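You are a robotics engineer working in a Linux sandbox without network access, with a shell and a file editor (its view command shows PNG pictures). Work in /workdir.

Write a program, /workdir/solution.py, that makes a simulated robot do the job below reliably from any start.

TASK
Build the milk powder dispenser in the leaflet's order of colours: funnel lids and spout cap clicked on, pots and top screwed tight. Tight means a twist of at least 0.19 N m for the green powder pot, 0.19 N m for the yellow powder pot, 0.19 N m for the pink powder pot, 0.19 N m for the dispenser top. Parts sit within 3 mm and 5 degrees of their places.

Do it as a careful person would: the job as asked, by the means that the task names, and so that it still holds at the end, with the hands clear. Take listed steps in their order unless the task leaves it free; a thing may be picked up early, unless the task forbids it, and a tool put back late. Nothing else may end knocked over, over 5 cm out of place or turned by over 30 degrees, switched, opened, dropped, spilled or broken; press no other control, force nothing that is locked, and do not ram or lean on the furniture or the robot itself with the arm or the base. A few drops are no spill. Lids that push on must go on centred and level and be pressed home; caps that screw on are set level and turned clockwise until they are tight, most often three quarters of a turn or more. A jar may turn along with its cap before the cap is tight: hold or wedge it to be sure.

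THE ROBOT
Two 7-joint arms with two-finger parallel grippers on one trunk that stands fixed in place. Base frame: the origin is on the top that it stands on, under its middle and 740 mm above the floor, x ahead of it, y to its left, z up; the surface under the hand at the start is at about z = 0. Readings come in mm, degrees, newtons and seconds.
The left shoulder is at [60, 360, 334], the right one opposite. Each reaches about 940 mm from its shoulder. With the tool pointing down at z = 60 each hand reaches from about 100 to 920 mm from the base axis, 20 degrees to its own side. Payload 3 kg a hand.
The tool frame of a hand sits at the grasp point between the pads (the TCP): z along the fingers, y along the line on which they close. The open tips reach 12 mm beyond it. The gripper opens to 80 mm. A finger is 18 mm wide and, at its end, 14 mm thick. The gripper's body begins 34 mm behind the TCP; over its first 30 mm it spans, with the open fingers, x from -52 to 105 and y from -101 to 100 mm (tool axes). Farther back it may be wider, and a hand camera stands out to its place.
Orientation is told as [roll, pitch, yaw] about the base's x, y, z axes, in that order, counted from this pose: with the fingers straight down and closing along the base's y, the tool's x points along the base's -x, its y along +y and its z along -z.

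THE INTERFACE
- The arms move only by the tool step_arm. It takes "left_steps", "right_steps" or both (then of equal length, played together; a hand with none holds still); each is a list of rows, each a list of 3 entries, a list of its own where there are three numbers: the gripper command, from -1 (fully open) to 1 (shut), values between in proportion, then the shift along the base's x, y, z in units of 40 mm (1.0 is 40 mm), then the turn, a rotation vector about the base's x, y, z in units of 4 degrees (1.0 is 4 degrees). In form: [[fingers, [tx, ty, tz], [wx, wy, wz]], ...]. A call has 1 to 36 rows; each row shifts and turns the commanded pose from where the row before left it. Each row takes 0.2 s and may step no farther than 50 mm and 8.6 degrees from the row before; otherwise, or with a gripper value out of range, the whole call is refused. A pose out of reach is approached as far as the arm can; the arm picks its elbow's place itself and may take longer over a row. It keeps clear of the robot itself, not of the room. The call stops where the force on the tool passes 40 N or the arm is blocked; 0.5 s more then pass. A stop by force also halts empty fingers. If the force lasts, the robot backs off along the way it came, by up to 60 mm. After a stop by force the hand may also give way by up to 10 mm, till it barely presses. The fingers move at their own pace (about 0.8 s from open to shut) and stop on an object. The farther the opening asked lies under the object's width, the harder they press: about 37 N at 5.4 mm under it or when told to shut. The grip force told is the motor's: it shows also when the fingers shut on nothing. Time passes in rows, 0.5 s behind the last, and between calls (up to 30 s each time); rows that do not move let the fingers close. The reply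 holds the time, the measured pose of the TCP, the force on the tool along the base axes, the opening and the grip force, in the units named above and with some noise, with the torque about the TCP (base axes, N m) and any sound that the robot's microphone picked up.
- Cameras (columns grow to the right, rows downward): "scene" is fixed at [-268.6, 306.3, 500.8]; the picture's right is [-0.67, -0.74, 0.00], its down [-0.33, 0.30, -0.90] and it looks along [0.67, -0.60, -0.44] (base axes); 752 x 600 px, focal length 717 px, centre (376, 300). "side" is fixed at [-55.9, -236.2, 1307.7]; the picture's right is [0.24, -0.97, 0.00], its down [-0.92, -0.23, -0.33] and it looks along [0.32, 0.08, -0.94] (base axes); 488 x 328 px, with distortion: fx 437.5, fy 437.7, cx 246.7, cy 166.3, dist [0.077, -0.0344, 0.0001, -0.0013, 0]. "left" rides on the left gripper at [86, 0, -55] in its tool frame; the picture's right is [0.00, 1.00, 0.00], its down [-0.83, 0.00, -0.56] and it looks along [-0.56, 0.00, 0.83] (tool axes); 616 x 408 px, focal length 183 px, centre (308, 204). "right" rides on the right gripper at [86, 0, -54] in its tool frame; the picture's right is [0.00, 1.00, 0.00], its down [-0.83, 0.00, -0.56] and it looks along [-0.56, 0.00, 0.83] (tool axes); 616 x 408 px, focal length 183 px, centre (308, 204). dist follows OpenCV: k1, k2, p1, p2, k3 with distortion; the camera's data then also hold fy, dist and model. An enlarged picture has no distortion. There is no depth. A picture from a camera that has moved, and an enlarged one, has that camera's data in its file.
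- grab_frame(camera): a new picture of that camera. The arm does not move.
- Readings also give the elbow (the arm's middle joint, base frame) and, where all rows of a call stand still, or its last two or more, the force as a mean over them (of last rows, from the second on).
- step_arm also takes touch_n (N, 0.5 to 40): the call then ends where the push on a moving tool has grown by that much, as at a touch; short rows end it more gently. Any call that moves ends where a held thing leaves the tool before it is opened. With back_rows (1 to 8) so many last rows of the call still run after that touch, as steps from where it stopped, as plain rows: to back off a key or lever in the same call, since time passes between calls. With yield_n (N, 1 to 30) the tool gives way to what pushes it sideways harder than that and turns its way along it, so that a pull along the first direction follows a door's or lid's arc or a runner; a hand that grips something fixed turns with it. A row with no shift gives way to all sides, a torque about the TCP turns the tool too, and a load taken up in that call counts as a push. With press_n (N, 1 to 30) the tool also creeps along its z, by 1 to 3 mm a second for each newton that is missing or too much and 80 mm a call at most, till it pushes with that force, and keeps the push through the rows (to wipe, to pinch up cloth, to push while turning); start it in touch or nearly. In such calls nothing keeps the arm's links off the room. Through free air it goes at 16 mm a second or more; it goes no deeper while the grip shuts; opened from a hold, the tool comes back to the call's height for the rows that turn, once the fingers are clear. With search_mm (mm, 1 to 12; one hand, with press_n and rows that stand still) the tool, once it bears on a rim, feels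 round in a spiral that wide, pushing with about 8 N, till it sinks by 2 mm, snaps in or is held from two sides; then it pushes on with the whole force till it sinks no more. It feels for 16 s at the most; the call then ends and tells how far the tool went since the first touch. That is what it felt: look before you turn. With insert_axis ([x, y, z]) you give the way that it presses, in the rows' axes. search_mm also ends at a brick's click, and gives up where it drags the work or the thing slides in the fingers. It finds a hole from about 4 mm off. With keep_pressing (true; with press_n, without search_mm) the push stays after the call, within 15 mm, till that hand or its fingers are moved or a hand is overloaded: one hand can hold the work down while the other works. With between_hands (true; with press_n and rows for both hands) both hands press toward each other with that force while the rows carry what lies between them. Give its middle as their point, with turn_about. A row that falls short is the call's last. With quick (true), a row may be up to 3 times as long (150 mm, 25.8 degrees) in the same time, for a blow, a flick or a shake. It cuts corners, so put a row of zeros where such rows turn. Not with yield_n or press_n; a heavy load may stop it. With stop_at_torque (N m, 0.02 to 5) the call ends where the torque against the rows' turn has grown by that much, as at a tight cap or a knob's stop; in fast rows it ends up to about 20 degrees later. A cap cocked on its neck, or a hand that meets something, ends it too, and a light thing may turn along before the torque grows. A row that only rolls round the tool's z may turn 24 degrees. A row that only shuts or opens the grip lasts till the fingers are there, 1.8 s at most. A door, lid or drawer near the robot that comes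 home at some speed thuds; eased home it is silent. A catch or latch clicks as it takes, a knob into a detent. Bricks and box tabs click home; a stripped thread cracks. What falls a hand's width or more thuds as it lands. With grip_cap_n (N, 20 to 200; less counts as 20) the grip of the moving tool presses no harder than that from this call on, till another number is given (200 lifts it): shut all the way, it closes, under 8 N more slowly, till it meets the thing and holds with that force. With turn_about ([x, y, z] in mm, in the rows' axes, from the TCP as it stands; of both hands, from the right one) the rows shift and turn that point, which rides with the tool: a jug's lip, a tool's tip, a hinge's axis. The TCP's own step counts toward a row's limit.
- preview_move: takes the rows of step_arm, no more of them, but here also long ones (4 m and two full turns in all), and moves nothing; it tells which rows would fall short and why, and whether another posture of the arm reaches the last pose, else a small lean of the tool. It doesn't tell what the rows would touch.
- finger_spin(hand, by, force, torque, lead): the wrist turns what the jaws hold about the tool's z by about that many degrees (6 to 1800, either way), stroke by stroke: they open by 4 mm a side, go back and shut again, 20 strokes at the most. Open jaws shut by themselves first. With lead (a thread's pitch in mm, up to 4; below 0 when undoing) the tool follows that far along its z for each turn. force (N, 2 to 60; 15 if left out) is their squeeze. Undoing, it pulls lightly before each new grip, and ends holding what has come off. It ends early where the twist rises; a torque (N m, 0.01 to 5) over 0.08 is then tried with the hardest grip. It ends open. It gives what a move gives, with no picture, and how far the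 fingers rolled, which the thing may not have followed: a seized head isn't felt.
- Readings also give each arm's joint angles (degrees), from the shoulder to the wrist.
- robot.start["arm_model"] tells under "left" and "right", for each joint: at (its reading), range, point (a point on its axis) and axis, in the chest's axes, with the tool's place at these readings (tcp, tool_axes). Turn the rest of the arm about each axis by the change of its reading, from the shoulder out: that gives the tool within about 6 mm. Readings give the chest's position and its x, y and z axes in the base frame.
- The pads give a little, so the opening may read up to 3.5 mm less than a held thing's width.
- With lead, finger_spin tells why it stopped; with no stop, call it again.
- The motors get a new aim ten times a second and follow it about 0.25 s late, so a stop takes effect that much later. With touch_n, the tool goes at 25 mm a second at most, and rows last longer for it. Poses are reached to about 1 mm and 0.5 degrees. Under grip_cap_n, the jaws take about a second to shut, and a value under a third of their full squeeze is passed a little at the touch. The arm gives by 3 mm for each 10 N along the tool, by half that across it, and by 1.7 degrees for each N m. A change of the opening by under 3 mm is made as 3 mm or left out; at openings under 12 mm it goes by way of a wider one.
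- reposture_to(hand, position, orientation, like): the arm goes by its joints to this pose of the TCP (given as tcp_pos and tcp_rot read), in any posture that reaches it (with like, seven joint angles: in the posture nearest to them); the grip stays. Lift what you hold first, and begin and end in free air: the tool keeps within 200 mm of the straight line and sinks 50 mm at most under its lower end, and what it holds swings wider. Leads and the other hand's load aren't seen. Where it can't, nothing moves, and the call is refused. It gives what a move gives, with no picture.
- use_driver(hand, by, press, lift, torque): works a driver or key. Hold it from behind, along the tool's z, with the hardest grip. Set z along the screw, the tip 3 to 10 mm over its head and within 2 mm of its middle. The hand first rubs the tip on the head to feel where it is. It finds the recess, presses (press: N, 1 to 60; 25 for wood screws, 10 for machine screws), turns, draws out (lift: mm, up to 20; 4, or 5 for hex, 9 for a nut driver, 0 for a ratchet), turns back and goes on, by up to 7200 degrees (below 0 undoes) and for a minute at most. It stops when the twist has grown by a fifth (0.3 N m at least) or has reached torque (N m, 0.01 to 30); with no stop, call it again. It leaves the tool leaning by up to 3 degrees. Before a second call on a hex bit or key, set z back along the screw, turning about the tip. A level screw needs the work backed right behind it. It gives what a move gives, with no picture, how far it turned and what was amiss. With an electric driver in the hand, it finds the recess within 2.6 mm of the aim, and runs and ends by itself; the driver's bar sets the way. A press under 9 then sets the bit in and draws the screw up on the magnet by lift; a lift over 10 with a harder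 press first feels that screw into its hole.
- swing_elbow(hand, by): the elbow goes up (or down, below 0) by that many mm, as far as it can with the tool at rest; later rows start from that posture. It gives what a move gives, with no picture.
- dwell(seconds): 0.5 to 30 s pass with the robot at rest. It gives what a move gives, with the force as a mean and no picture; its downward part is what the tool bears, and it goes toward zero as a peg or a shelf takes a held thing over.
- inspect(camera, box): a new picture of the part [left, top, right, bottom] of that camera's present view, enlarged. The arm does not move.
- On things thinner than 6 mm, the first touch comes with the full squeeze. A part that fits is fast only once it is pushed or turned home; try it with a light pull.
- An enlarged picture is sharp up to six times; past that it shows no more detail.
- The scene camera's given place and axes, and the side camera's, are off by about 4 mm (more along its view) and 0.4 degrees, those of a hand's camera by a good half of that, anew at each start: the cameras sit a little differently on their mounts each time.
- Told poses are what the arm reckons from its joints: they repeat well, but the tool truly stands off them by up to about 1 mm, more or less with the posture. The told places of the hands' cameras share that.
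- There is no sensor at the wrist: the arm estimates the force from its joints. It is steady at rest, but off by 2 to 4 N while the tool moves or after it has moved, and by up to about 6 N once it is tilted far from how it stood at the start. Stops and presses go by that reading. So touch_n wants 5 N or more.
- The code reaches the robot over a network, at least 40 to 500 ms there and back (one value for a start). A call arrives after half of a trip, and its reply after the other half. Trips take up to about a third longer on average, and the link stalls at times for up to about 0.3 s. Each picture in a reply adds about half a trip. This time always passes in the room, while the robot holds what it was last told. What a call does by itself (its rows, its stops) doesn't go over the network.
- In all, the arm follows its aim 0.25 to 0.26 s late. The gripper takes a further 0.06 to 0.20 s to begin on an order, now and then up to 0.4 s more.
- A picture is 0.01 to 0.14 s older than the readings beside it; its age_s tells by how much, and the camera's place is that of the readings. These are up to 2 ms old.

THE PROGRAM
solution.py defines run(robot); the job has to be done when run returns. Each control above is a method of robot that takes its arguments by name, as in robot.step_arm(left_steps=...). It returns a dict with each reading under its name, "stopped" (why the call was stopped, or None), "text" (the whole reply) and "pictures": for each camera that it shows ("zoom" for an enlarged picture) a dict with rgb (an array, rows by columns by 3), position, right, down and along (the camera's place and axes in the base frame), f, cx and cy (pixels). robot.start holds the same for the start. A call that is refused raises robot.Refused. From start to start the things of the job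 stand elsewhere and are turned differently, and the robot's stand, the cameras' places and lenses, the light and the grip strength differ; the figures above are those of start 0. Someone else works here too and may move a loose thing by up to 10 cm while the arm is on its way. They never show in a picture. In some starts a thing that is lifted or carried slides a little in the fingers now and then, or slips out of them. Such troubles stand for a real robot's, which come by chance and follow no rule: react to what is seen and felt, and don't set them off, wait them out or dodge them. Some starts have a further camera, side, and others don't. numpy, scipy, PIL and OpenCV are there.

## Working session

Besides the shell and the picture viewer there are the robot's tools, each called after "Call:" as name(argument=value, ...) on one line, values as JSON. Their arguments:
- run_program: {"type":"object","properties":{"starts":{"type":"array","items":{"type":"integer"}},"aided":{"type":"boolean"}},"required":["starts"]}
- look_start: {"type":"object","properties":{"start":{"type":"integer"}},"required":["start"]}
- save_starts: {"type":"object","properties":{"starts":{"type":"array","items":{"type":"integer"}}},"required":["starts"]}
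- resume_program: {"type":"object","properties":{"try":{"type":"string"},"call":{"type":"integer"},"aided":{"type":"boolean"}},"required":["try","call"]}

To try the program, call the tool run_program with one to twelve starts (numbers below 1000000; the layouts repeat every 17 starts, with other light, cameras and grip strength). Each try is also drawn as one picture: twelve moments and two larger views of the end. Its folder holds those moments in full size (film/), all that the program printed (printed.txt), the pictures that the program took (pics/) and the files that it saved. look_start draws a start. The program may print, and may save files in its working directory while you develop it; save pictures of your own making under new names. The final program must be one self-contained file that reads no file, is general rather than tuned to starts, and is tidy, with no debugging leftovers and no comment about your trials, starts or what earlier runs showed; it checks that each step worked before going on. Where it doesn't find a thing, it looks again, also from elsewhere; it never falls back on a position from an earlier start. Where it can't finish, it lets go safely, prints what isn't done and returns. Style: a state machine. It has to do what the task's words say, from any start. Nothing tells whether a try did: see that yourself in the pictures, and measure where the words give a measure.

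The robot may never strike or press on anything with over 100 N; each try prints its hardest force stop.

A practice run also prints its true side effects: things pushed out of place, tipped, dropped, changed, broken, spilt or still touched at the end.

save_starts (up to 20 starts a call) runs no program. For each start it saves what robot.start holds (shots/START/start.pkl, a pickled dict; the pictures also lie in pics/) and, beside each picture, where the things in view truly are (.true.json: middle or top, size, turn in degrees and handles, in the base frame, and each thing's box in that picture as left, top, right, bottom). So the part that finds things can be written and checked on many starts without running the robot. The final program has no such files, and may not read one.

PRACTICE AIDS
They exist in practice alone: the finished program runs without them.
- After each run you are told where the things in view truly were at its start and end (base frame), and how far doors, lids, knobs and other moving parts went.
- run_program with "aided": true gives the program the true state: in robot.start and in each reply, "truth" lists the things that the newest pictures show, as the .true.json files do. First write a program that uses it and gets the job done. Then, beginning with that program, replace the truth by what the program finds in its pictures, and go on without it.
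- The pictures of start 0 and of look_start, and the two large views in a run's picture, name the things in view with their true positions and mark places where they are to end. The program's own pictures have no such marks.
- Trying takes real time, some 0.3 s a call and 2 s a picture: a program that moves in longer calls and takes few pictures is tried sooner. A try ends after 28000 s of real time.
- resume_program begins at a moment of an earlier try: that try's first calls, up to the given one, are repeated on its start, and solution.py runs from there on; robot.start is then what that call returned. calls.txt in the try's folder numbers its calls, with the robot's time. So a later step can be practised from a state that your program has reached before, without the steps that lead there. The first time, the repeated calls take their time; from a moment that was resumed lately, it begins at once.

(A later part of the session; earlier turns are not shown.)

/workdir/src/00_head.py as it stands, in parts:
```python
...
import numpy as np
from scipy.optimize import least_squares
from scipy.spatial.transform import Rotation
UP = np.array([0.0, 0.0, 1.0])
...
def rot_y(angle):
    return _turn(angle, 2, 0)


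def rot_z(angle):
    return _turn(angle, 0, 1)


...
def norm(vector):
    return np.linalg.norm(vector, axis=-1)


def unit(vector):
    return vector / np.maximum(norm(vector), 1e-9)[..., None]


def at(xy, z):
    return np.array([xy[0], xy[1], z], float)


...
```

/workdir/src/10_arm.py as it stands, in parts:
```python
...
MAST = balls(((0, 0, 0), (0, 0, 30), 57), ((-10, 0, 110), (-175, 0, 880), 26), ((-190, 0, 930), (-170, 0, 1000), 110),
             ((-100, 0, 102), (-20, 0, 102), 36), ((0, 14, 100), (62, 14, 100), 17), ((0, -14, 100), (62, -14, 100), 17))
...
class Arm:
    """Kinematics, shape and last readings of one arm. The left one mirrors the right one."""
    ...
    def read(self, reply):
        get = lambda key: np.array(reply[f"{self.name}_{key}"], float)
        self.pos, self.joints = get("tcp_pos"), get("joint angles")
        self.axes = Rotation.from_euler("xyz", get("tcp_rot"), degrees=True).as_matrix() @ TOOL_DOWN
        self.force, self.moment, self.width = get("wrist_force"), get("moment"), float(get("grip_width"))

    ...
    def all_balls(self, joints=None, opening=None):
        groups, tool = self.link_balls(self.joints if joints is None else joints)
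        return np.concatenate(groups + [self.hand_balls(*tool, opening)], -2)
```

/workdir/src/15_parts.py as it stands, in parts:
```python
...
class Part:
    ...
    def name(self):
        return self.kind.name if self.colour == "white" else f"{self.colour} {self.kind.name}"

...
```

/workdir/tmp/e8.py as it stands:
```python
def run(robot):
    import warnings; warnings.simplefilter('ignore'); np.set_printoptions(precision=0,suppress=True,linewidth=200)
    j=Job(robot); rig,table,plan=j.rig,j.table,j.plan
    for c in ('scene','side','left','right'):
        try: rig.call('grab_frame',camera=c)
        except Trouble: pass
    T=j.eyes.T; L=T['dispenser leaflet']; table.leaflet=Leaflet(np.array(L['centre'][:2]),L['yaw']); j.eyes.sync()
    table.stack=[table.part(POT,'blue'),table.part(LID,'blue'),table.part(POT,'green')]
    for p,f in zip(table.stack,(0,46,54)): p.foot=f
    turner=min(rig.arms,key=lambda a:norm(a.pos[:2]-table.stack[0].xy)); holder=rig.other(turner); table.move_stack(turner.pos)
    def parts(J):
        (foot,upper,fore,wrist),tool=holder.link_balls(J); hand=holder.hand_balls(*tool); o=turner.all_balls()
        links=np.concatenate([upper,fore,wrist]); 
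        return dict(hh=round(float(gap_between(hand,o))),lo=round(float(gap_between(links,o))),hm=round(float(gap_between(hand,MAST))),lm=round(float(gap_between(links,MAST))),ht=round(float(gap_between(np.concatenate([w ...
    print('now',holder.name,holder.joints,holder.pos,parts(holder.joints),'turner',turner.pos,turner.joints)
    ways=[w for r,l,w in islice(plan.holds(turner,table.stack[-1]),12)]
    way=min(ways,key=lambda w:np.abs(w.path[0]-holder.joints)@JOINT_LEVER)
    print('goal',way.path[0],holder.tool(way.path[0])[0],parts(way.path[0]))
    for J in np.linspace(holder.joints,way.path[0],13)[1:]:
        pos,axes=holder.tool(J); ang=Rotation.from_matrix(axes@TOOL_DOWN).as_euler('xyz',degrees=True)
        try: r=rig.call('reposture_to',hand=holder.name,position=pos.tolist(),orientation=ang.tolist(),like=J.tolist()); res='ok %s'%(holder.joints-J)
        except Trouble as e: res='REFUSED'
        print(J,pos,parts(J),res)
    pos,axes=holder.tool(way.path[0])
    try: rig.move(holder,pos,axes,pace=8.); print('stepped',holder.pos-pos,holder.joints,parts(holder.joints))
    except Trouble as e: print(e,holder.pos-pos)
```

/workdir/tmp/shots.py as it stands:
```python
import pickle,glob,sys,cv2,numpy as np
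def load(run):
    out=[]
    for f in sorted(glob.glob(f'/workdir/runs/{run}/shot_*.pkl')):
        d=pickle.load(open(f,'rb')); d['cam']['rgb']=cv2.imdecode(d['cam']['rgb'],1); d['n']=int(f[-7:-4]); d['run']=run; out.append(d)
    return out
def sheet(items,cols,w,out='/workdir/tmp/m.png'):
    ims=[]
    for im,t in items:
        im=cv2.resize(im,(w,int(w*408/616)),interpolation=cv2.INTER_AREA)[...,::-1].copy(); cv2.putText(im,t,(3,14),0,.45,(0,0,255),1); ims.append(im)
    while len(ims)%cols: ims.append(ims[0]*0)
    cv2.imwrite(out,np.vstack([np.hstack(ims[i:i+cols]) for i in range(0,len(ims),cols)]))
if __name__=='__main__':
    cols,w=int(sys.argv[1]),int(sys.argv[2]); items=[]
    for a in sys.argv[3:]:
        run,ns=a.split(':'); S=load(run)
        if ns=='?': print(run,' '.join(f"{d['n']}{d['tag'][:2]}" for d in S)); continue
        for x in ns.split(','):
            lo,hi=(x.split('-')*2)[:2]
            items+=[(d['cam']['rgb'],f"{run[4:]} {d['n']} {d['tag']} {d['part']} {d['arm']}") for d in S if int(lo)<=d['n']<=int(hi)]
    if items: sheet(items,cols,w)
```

View /workdir/tmp/m.png

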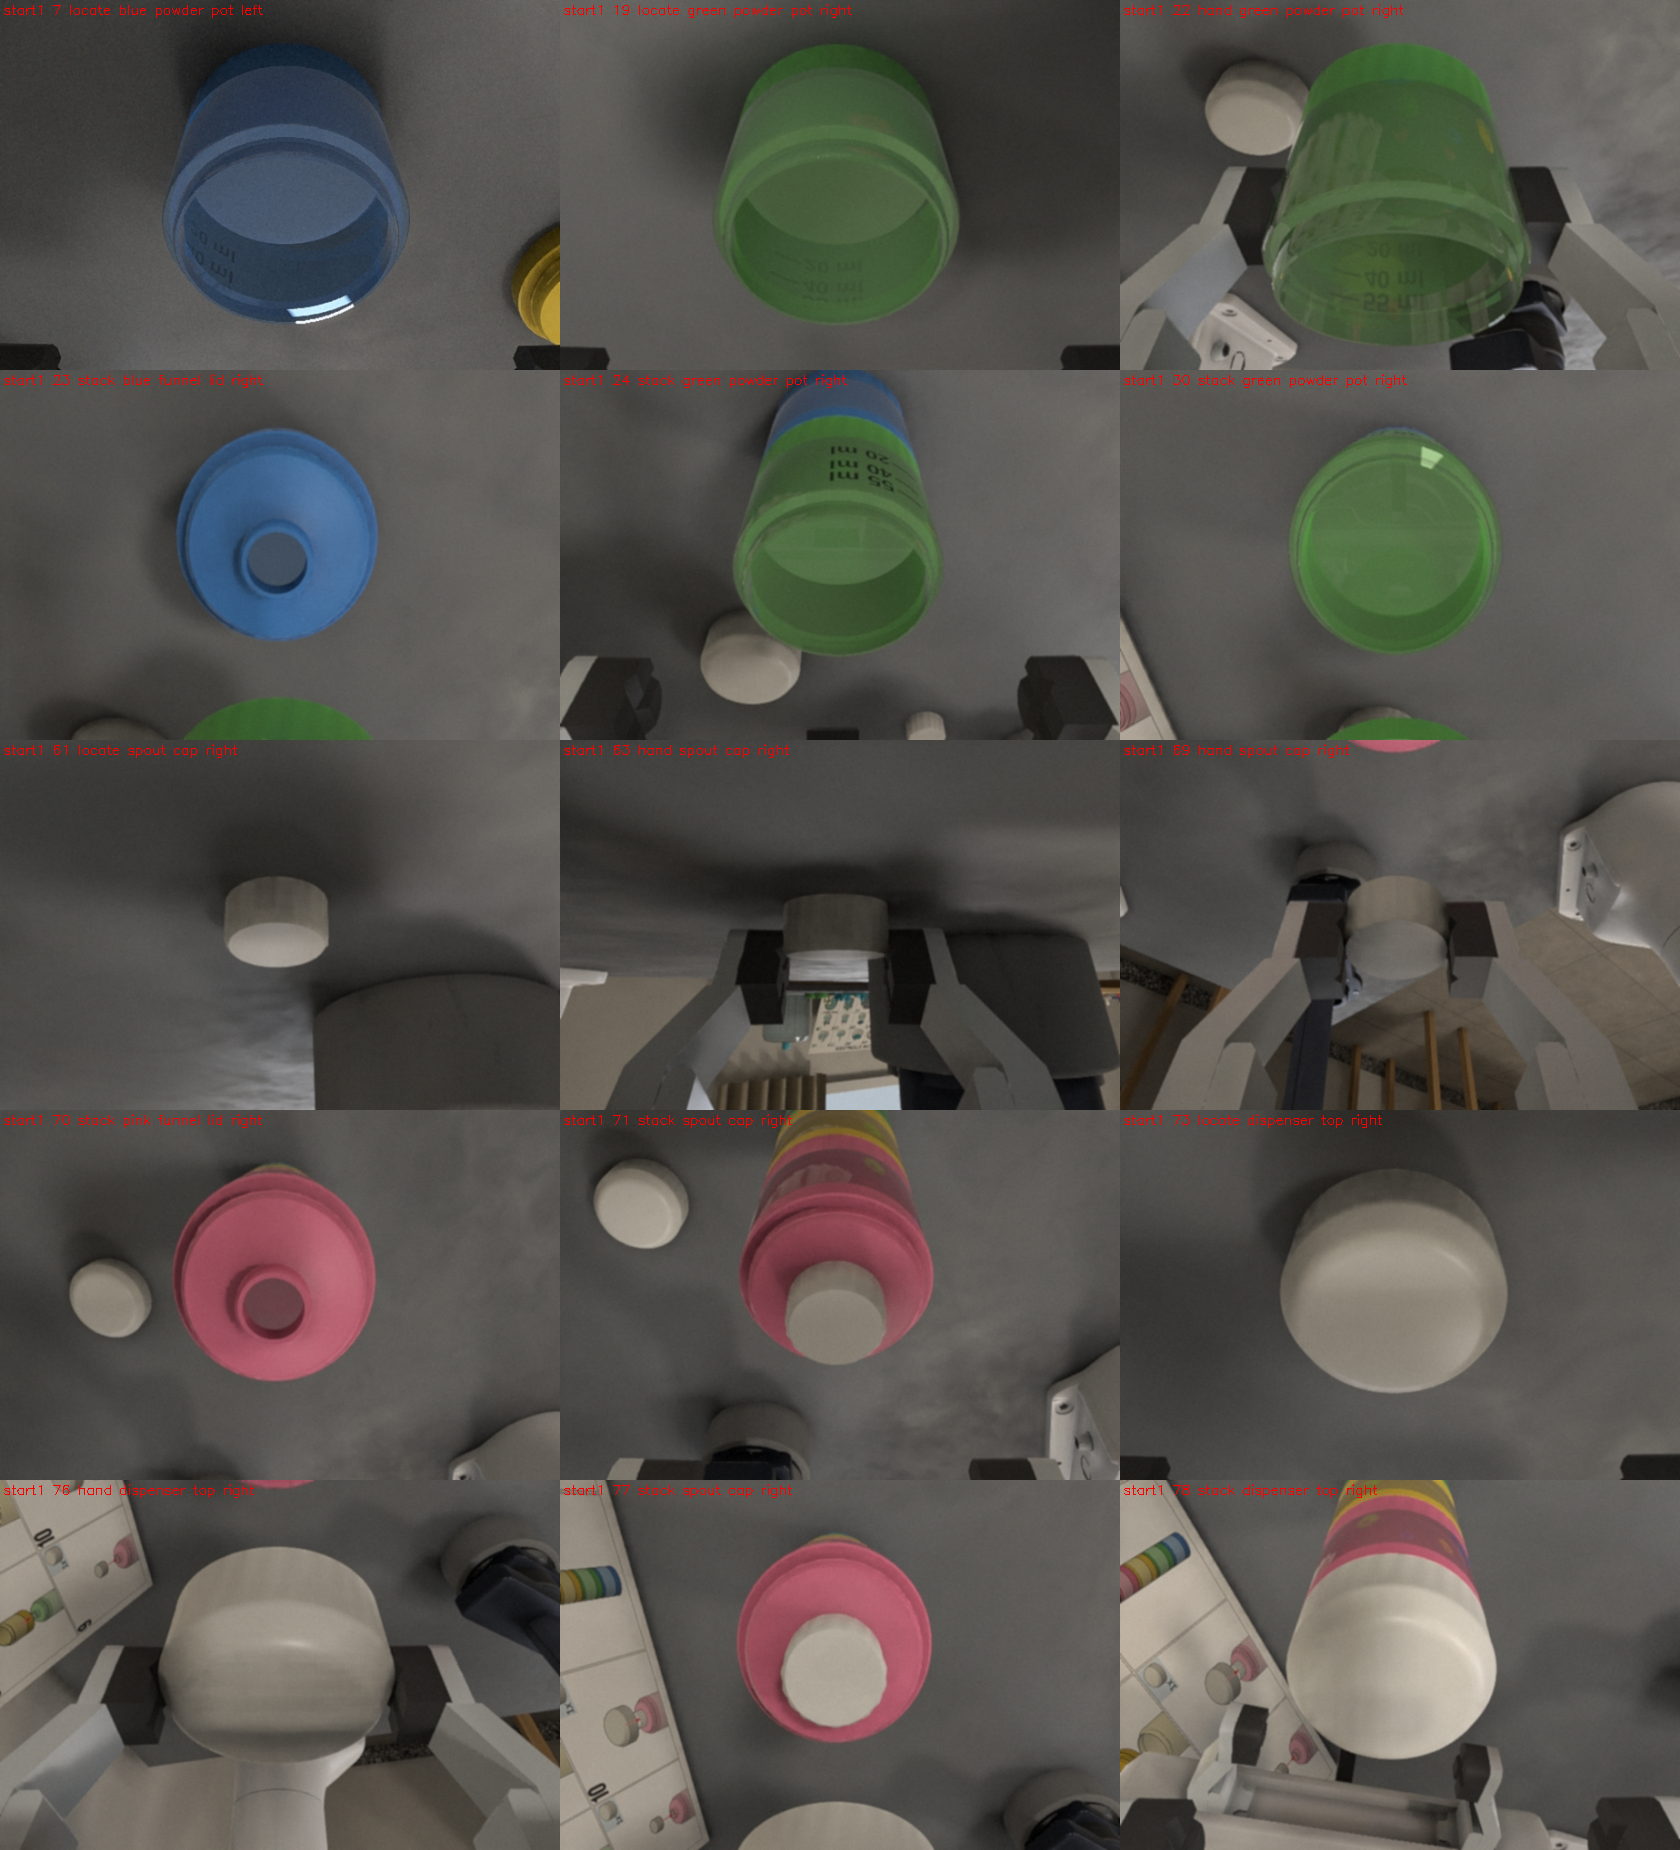

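```bash
cd /workdir; cat > src/45_view.py <<'E'


# ------------------------------------------------------------------ pictures

OPPONENT = np.array([[0.33, 0.707, 0.408], [0.33, -0.707, 0.408], [0.33, 0.0, -0.816]], np.float32)
RING = rot_z(np.arange(0.0, 360.0, 5.0))[:, :, 0]


class View:
    """A picture as log brightness and two colour axes, with its camera and the balls that may block its sight."""

    def __init__(self, picture, shift, blockers):
        self.eye = np.array(picture["position"], float) + shift
        self.axes = np.array([picture[key] for key in ("right", "down", "along")], float).T
        self.focal, self.centre = float(picture["f"]), np.array([picture["cx"], picture["cy"]]) - 0.5
        self.image = np.log(np.asarray(picture["rgb"], np.float32) + 10) @ OPPONENT
        self.blockers = blockers[norm(blockers[:, :3] - self.eye) > blockers[:, 3] + 8]

    def pixels(self, points):
        local = (points - self.eye) @ self.axes
        return self.centre + self.focal * local[..., :2] / np.maximum(local[..., 2:], 1e-3)

    def scale(self, point):
        """Pixels to a millimetre."""
        return self.focal / max((point - self.eye) @ self.axes[:, 2], 1.0)

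    def frames(self, points):
        pixels = self.pixels(points)
        return np.all((pixels > 2) & (pixels < np.array(self.image.shape[1::-1]) - 3), -1)

    def sees(self, points, margin=0.0):
        """Whether points lie in the picture with no part of the robot before them."""
        length = norm(points - self.eye)[..., None]
        offset = self.blockers[:, :3] - self.eye
        along = (points - self.eye) @ offset.T / length
        nearest = np.clip(along, 0, length)
        square = (offset * offset).sum(-1) - 2 * nearest * along + nearest ** 2
        return self.frames(points) & np.all(square > (self.blockers[:, 3] + margin) ** 2, -1)

    def sample(self, image, points):
        pixels = self.pixels(points).astype(np.float32).reshape(-1, 2)
        rows = np.resize(pixels, (len(pixels) // 512 + 1, 512, 2))
        values = cv2.remap(image, rows, None, cv2.INTER_LINEAR, borderMode=cv2.BORDER_REPLICATE)
        return values.reshape(-1, *image.shape[2:])[:len(pixels)].reshape(points.shape[:-1] + image.shape[2:])

    def slopes(self, blur):
        """Both derivatives of the picture; a step of one gives a peak of one."""
        soft = cv2.GaussianBlur(self.image, (0, 0), blur)
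        return [cv2.Sobel(soft, cv2.CV_32F, *order, scale=0.31 * np.hypot(blur, 1)) for order in ((1, 0), (0, 1))]


def outline(pieces, eye):
    """Points on the edges that round pieces on one axis show to an eye, and the edges' directions there.

    Pieces are pairs of a profile and the height of its foot; all is in their own frame."""
    points, tangents, on_rim = [], [], []
    heading = np.degrees(np.arctan2(eye[1], eye[0]))
    for profile, foot in pieces:
        radius, height, sharp = (np.array(profile) + [0, foot, 0]).T
        normals = unit(np.c_[np.diff(height), -np.diff(radius)])
        for k in range(1, len(profile) - 1):
            ring = RING[::1 if radius[k] > 15 else 2]
            place = radius[k] * ring + height[k] * UP
            before, after = (((n[0] * ring + n[1] * UP) * (eye - place)).sum(-1) > 0 for n in normals[k - 1:k + 1])
            shown = (before != after) | (before & after & bool(sharp[k]))
            points += list(place[shown])
            tangents += list(np.cross(UP, ring[shown]))
            on_rim += list((before != after)[shown])
            (nr, nz), length = normals[k], np.hypot(radius[k + 1] - radius[k], height[k + 1] - height[k])
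            cosine = (nr * radius[k] + nz * (height[k] - eye[2])) / max(nr * norm(eye[:2]), 1e-6)
            for side in (-1, 1) if abs(cosine) < 1 and length > 3 else ():
                out = rot_z(heading + side * np.degrees(np.arccos(cosine)))[:, 0]
                a, b = (radius[i] * out + height[i] * UP for i in (k, k + 1))
                line = np.linspace(a, b, int(length * norm(np.cross(unit(b - a), unit(eye - a))) / 2.5) + 3)[1:-1]
                points += list(line)
                tangents += [unit(b - a)] * len(line)
                on_rim += [True] * len(line)
    points = np.array(points)
    sight = points[:, None] + unit(eye - points)[:, None] * np.arange(1.0, 130.0)[:, None]
    free = np.ones(len(points), bool)
    for profile, foot in pieces:
        radius, height, _ = np.array(profile).T
        inside = norm(sight[..., :2]) < np.interp(sight[..., 2] - foot, height, radius, 0, 0) - 0.15
        free &= ~inside.any(-1)
    return points[free], np.array(tangents)[free], np.array(on_rim)[free]


@dataclass
class Fit:
    foot: np.ndarray
    up: np.ndarray
    quality: float


def fit_outline(view, pieces, foot, axes, reach, trust=0.0):
    """Moves round pieces until their outline lies on the picture's edges.

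    They start with their foot there and upright in the given axes; reach tells how far they may shift along those
    axes and tip about the second one, in mm and degrees; trust how much staying put is worth."""
    reach = np.array(reach, float)
    free = np.flatnonzero(reach)
    pivot = pieces[-1][1] + pieces[-1][0][-1][1] / 2
    scale = view.scale(foot + pivot * axes[:, 2])

    def pose(values):
        full = np.zeros(np.shape(values)[:-1] + (4,))
        full[..., free] = values
        turned = axes @ rot_y(full[..., 3])
        return foot + full[..., :3] @ axes.T + pivot * (axes[:, 2] - turned[..., 2]), turned

    def scorer(values, blur):
        origin, turned = pose(values)
        points, tangents, on_rim = outline(pieces, (view.eye - origin) @ turned)
        seen = view.sees(origin + points @ turned.T)
        points, tangents, weights = points[seen], tangents[seen], np.where(on_rim[seen], 1.0, 0.5)
        run = unit(view.pixels(origin + (points + 0.1 * tangents) @ turned.T) - view.pixels(origin + points @ turned.T))
        slopes = view.slopes(max(blur * scale, 0.7))

        def score(values):
            origin, turned = pose(values)
            placed_points = origin[..., None, :] + points @ np.swapaxes(turned, -1, -2)
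            du, dv = (view.sample(slope, placed_points) for slope in slopes)
            across, along = norm(du * run[:, 1:] - dv * run[:, :1]), norm(du * run[:, :1] + dv * run[:, 1:])
            strength = np.maximum(across - along, 0)
            doubt = trust * np.log1p(((4 * values / reach[free]) ** 2).sum(-1))
            return strength / (strength + 0.12) @ weights / max(weights.sum(), 25.0) - doubt
        return score

    pitch = max(1.3, 0.8 / scale)
    steps = np.array([pitch, pitch, 1.5 * pitch, 3 * pitch])[free]
    ranges = [np.linspace(-r, r, 2 * int(np.ceil(r / s)) + 1) for r, s in zip(reach[free], steps)]
    grid = np.stack(np.meshgrid(*ranges), -1).reshape(-1, len(free))
    score = scorer(np.zeros(len(free)), 0.6 * pitch)
    values = grid[np.argmax(np.concatenate([score(grid[i:i + 500]) for i in range(0, len(grid), 500)]))]
    for blur in (0.6, 0.3):
        score = scorer(values, blur)
        simplex = values + np.vstack([0 * steps, np.diag(steps * blur)])
        result = minimize(lambda v: -score(v), values, method="Nelder-Mead",
                          options={"initial_simplex": simplex, "xatol": 0.03, "fatol": 1e-4})
        values = result.x
    origin, turned = pose(values)
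    return Fit(origin, turned[:, 2], -result.fun)
E
sed -i 's/from scipy.optimize import least_squares/from scipy.optimize import minimize/' src/00_head.py
cat > tmp/vis.py <<'E'
import sys,pickle,time,warnings; sys.path.insert(0,'/workdir/tmp'); warnings.simplefilter('ignore')
from shots import *
for f in ('00_head','10_arm','15_parts','20_room','30_rig','40_plan','45_view'): exec(open(f'/workdir/src/{f}.py').read())
np.set_printoptions(precision=1,suppress=True,linewidth=200)
PROF={
'powder pot':[(0,0,0),(29,0,1),(29,12,1),(29,44.5,1),(26,46,1),(26,52,1),(24.5,52,1),(0,52,0)],
'funnel lid':[(0,0,0),(29,0,1),(29,7.5,1),(25,8.2,1),(25,14,1),(10,17.5,1),(10,22.5,0),(8.9,24,1),(7.8,24,1),(0,24,0)],
'spout cap':[(0,0,0),(13.5,0,1),(13.5,10.7,0),(12.4,12,1),(0,12,0)],
'dispenser top':[(0,0,0),(29,0,1),(29,20,0),(28,23.5,0),(26,26,0),(22,27.6,0),(15,28,0),(0,28,0)]}
try: exec(open('/workdir/tmp/prof_now.py').read())
except FileNotFoundError: pass
def kind(name): return [k for k in PROF if name.endswith(k)][0]
ST=pickle.load(open('/workdir/shots/0/start.pkl','rb')); ARMS={h:Arm(h,ST) for h in('left','right')}
def view_of(d,shift=np.zeros(3)):
    B=[MAST]
    for h,a in ARMS.items():
        a.width=d['width'][h]; B.append(a.all_balls(d['joints'][h]))
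    return View(d['cam'],d['axes']@shift,np.vstack(B))
def feet(stack):
    out=[];
    for n in stack:
        k=kind(n)
        if not out: out.append(0.)
        else:
            b=[f for m,f in zip(stack,out) if kind(m)==('powder pot' if k=='funnel lid' else 'funnel lid')][-1]
            out.append(b+{'funnel lid':46,'spout cap':17.5}.get(k,8))
    return out
def case(d):
    t=d['truth'][d['part']]; c=np.array(t['centre'],float)
    if d['tag']=='stack':
        F=feet(d['stack']); pieces=[(PROF[kind(n)],f) for n,f in zip(d['stack'],F)][-3:]; return pieces,at(c,0),np.eye(3)
    pieces=[(PROF[kind(d['part'])],0.)]
    if d['tag']=='locate': return pieces,at(c,0),np.eye(3)
    y=d['axes'][:,1]*[1,1,0]; y=unit(y); axes=np.c_[np.cross(y,UP),y,UP]
    return pieces,c-t['size'][2]/2*UP,axes
def draw(d,v,pieces,foot,up):
    z=up; x=unit(np.cross([0,1.,0.1],z)); R=np.c_[x,np.cross(z,x),z]
    P,T,rim=outline(pieces,(v.eye-foot)@R); W=foot+P@R.T; im=cv2.resize(np.clip(d['cam']['rgb']*1.5,0,255).astype(np.uint8),None,fx=2,fy=2)
    for p,s,r in zip(v.pixels(W),v.sees(W),rim):
        cv2.circle(im,tuple(((p+.5)*2-.5).round().astype(int).tolist()),2 if s else 1,((255,0,0) if r else (255,255,0)) if s else (0,0,0),-1)
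    return im
if __name__=='__main__':
    items=[]
    for d in load(sys.argv[1]):
        if d['tag'] not in('locate','hand','stack'): continue
        v=view_of(d); pieces,foot,axes=case(d); t=time.time()
        f=fit_outline(v,pieces,foot,axes,(6,6,6,0))
        print(d['n'],d['tag'],d['part'],d['arm'],'q %.2f'%f.quality,(f.foot-foot)@d['axes'],'%.1fs'%(time.time()-t))
        if str(d['n']) in sys.argv[2:]: items.append((draw(d,v,pieces,f.foot,f.up),f"{d['n']}"))
    if items: sheet(items,2,900)
E
OPENBLAS_NUM_THREADS=1 python3 tmp/vis.py 011_start1 7 12 22 23 69 73
```

```text
7 locate blue powder pot left q 0.49 [0.5 2.2 0.7] 0.1s
9 hand blue powder pot left q 0.47 [-0.9  2.1  0. ] 0.1s
10 hand blue powder pot left q 0.47 [ 1.1  2.6 -0.6] 0.1s
12 locate blue funnel lid left q 0.58 [ 2.1  2.5 -1.2] 0.1s
14 hand blue funnel lid left q 0.48 [-2.3  2.5  1.4] 0.1s
15 hand blue funnel lid left q 0.49 [-3.   1.8  1.3] 0.1s
16 stack blue powder pot left q 0.55 [ 0.5  1.7 -0.1] 0.1s
17 stack blue funnel lid left q 0.59 [ 0.4  1.5 -1.7] 0.1s
19 locate green powder pot right q 0.45 [ 0.3 -2.7 -0.6] 0.1s
21 hand green powder pot right q 0.43 [ 0.6 -3.4 -1.5] 0.1s
22 hand green powder pot right q 0.43 [ 2.   0.5 -1. ] 0.1s
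23 stack blue funnel lid right q 0.58 [ 2.7  0.6 -2.9] 0.1s
24 stack green powder pot right q 0.51 [ 1.8 -0.2 -0.6] 0.2s
26 locate green funnel lid right q 0.54 [ 3.2 -0.3 -2.1] 0.1s
28 hand green funnel lid right q 0.46 [-5.2 -0.3  2.1] 0.1s
29 hand green funnel lid right q 0.46 [-2.2 -0.3  1.2] 0.1s
30 stack green powder pot right q 0.48 [ 2.7 -0.8 -1.5] 0.1s
31 stack green funnel lid right q 0.54 [ 2.9 -0.7 -3.2] 0.2s
33 locate yellow powder pot right q 0.55 [-0.7 -0.3  0.1] 0.1s
35 hand yellow powder pot right q 0.49 [-1.1  0.3 -1.2] 0.1s
36 hand yellow powder pot right q 0.48 [ 2.5  0.2 -1.2] 0.1s
37 stack green funnel lid right q 0.56 [ 2.9 -0.6 -3. ] 0.2s
38 stack yellow powder pot right q 0.54 [-0.4 -2.  -1. ] 0.2s
40 locate yellow funnel lid left q 0.63 [2.1 0.2 0.2] 0.1s
42 hand yellow funnel lid left q 0.57 [-1.4  0.4  1.9] 0.1s
43 hand yellow funnel lid left q 0.56 [-3.7  1.7  1.3] 0.1s
44 stack yellow powder pot left q 0.63 [ 0.6  2.4 -0.8] 0.1s
45 stack yellow funnel lid left q 0.64 [-0.1  1.8 -1.8] 0.2s
47 locate pink powder pot right q 0.45 [ 1.2 -2.3 -0.6] 0.1s
49 hand pink powder pot right q 0.45 [ 1.5 -2.8 -1.7] 0.1s
50 hand pink powder pot right q 0.43 [ 2.3  0.2 -1.7] 0.1s
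51 stack yellow funnel lid right q 0.65 [ 3.5 -0.  -2.9] 0.2s
52 stack pink powder pot right q 0.50 [-0.8 -2.3 -1.7] 0.2s
54 locate pink funnel lid right q 0.62 [ 2.5  0.8 -1.6] 0.1s
56 hand pink funnel lid right q 0.50 [-1.9  1.1  1.1] 0.1s
57 hand pink funnel lid right q 0.45 [-3.7 -2.7  1.3] 0.1s
58 stack pink powder pot right q 0.50 [ 0.9 -2.9 -2.3] 0.1s
59 stack pink funnel lid right q 0.53 [ 1.6 -2.3 -3.3] 0.2s
61 locate spout cap right q 0.76 [ 3.1  0.3 -4.8] 0.0s
63 hand spout cap right q 0.48 [-4.9  0.1  4.5] 0.0s
64 hand spout cap right q 0.56 [ 3.8 -0.3 -4.2] 0.0s
66 locate spout cap right q 0.71 [ 2.6  1.1 -3.9] 0.0s
68 hand spout cap right q 0.72 [ 2.9  0.6 -3.7] 0.0s
69 hand spout cap right q 0.53 [ 2.7  1.3 -3.7] 0.0s
70 stack pink funnel lid right q 0.59 [ 2.2  0.3 -4.6] 0.1s
71 stack spout cap right q 0.55 [ 1.7  0.4 -3.7] 0.1s
73 locate dispenser top right q 0.71 [1.3 0.5 0.2] 0.0s
75 hand dispenser top right q 0.63 [ 0.6  0.9 -1.2] 0.0s
76 hand dispenser top right q 0.70 [ 2.2 -0.1 -0.5] 0.0s
77 stack spout cap right q 0.64 [ 3.3 -0.6 -4.6] 0.1s
78 stack dispenser top right q 0.73 [ 2.4 -0.9 -0.7] 0.1s
```

View /workdir/tmp/m.png

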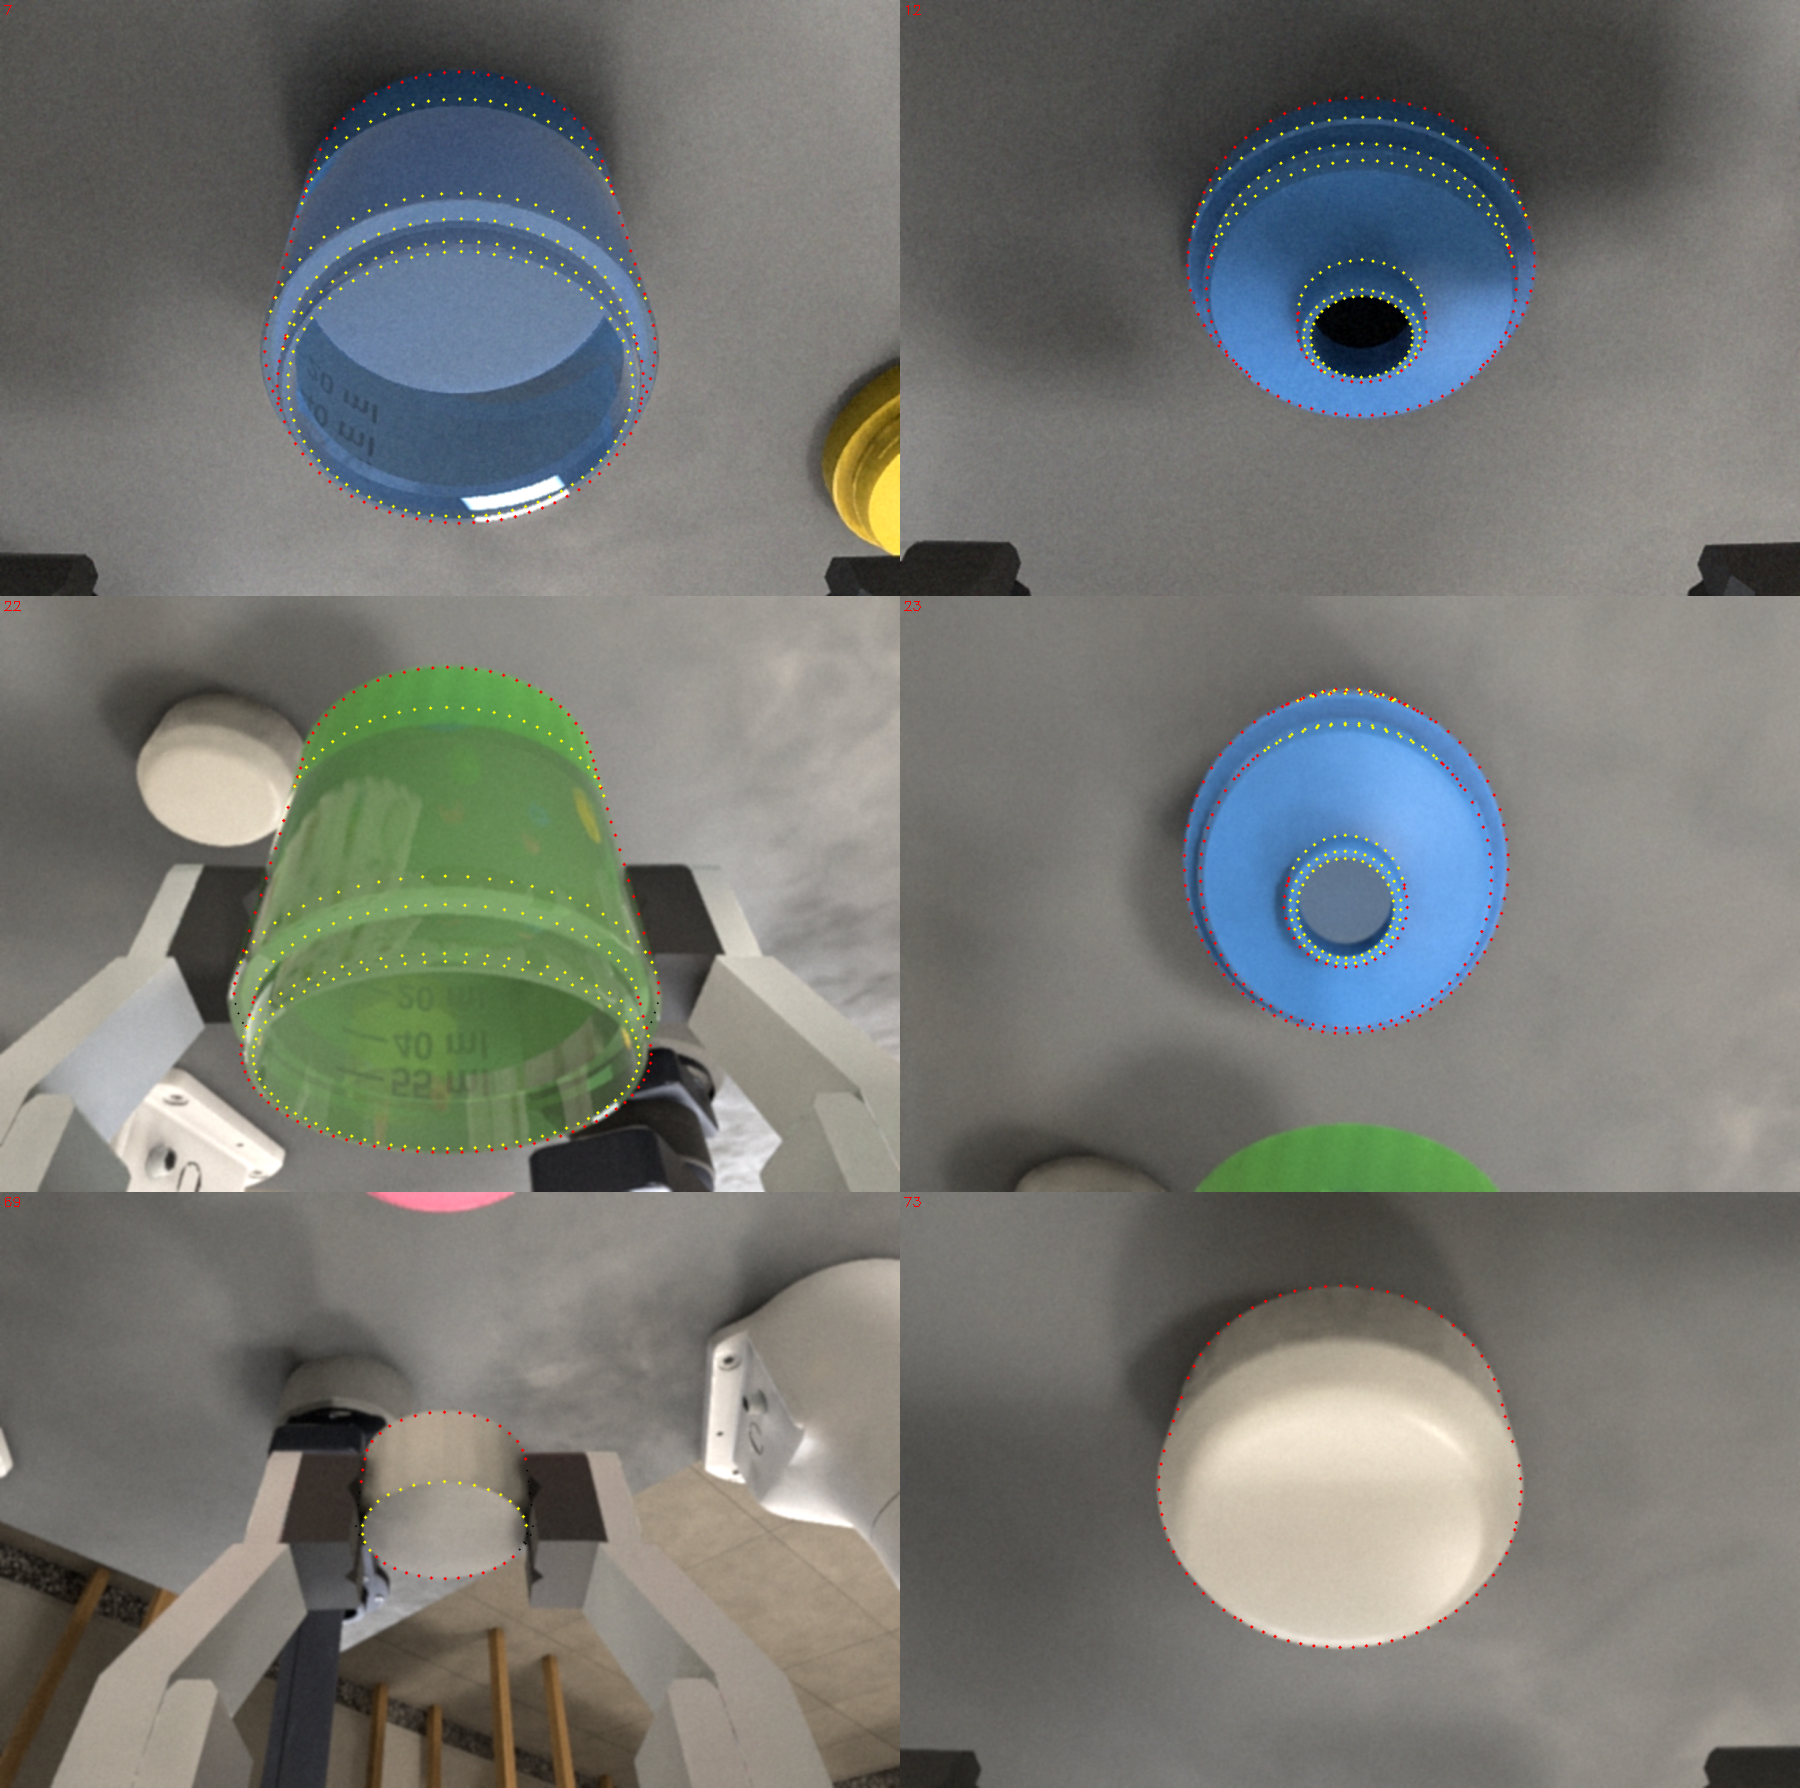

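```bash
cd /workdir; cat > tmp/rzmap.py <<'E'
from vis import *
runs=sys.argv[1:]
D=[d for r in runs for d in load(r) if d['tag'] in('locate','hand','stack')]
print({kind(n):t['size'] for n,t in D[0]['truth'].items() if 'leaf' not in n})
panels=[]
for K,(rmax,zmax) in {'powder pot':(31,54),'funnel lid':(31,26),'spout cap':(16,14),'dispenser top':(31,30)}.items():
    rs=np.arange(5,rmax,.2); zs=np.arange(-2,zmax,.2); S=np.zeros((len(zs),len(rs))); N=S*0
    for d in D:
        if kind(d['part'])!=K or d['truth'][d['part']]['tilt']: continue
        v=view_of(d); pieces,foot,axes=case(d); f=fit_outline(v,pieces,foot,axes,(6,6,6,0))
        o=f.foot+pieces[-1][1]*UP; eye=v.eye-o; sl=v.slopes(max(.2*v.scale(o),.7))
        R,Z=np.meshgrid(rs,zs); prof=np.array(PROF[K])
        for ring in RING[::2]:
            P=R[...,None]*ring+Z[...,None]*UP; t=np.cross(UP,ring)
            ok=np.ones(R.shape,bool); u=unit(eye-P)
            for s in np.arange(0,60,2.):
                Q=P+u*s; ok&=~((norm(Q[...,:2])<np.interp(Q[...,2]+1.2,prof[:,1],prof[:,0],0,0)-1.5)&(Q[...,2]>0))
            run=unit(v.pixels(o+P+.1*t)-v.pixels(o+P)); du,dv=(v.sample(s,o+P) for s in sl)
            st=np.maximum(norm(du*run[...,1:]-dv*run[...,:1])-norm(du*run[...,:1]+dv*run[...,1:]),0)
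            S+=ok*st/(st+.12); N+=ok
    M=S/(N+20); im=cv2.applyColorMap(np.clip(M/.55*255,0,255).astype(np.uint8),cv2.COLORMAP_TURBO); k=3
    im=cv2.resize(im,None,fx=k,fy=k,interpolation=cv2.INTER_NEAREST)
    px=lambda r,z:(int((r-5)/.2*k+k/2),int((z+2)/.2*k+k/2))
    for a,b in zip(PROF[K],PROF[K][1:]): cv2.line(im,px(*a[:2]),px(*b[:2]),(255,255,255),1)
    im=im[::-1]; panels.append(np.pad(im,((860-im.shape[0],0),(0,10),(0,0))))
    from scipy.ndimage import maximum_filter
    pk=np.argwhere((M==maximum_filter(M,7))&(M>.2)); print(K,[(round(rs[j],1),round(zs[i],1),round(M[i,j],2)) for i,j in pk if np.interp(zs[i],prof[:,1],prof[:,0],prof[1,0],0)>rs[j]-2.5 or zs[i]>zmax-3].__repr__().replace('np.float64',''))
cv2.imwrite('/workdir/tmp/m.png',np.hstack(panels))
E
cd tmp; OPENBLAS_NUM_THREADS=1 timeout 570 python3 rzmap.py 011_start1 011_start5 011_start12
```

```text
{'powder pot': [58.0, 58.0, 52.0], 'funnel lid': [58.0, 58.0, 24.0], 'spout cap': [27.0, 27.0, 12.0], 'dispenser top': [58.0, 58.0, 28.0]}
powder pot [((29.4), (-0.0), (0.61)), ((29.6), (7.4), (0.29)), ((29.6), (8.4), (0.29)), ((29.6), (11.6), (0.28)), ((29.6), (16.6), (0.48)), ((29.4), (20.6), (0.33)), ((29.6), (21.6), (0.32)), ((29.4), (23.2), (0.32)), ((29.4), (26.4), (0.31)), ((29.4), (27.8), (0.3)), ((29.6), (30.2), (0.29)), ((29.6), (31.8), (0.3)), ((29.6), (33.6), (0.31)), ((29.6), (34.6), (0.3)), ((29.6), (35.6), (0.3)), ((29.6), (36.6), (0.3)), ((29.6), (38.4), (0.3)), ((29.6), (41.6), (0.3)), ((28.0), (44.4), (0.35)), ((25.6), (46.0), (0.4)), ((26.0), (49.2), (0.3)), ((27.4), (49.2), (0.31)), ((25.2), (50.0), (0.29)), ((24.4), (52.2), (0.47))]
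funnel lid [((28.6), (-2.0), (0.5)), ((29.0), (-0.4), (0.49)), ((23.8), (7.0), (0.32)), ((25.2), (7.2), (0.35)), ((29.0), (7.4), (0.53)), ((25.6), (9.4), (0.37)), ((25.8), (10.6), (0.35)), ((26.6), (12.6), (0.39)), ((9.8), (17.2), (0.44)), ((9.8), (20.6), (0.33)), ((7.8), (23.8), (0.75))]
spout cap [((7.2), (-1.8), (0.36)), ((8.2), (-1.4), (0.35)), ((10.0), (-1.0), (0.35)), ((13.4), (-0.2), (0.54)), ((13.8), (4.2), (0.25)), ((12.4), (12.0), (0.49))]
dispenser top [((29.2), (0.6), (0.51)), ((29.6), (9.0), (0.22)), ((29.6), (10.6), (0.2)), ((29.6), (13.4), (0.22)), ((29.6), (16.6), (0.24)), ((29.4), (20.0), (0.41)), ((25.4), (26.4), (0.31))]
```

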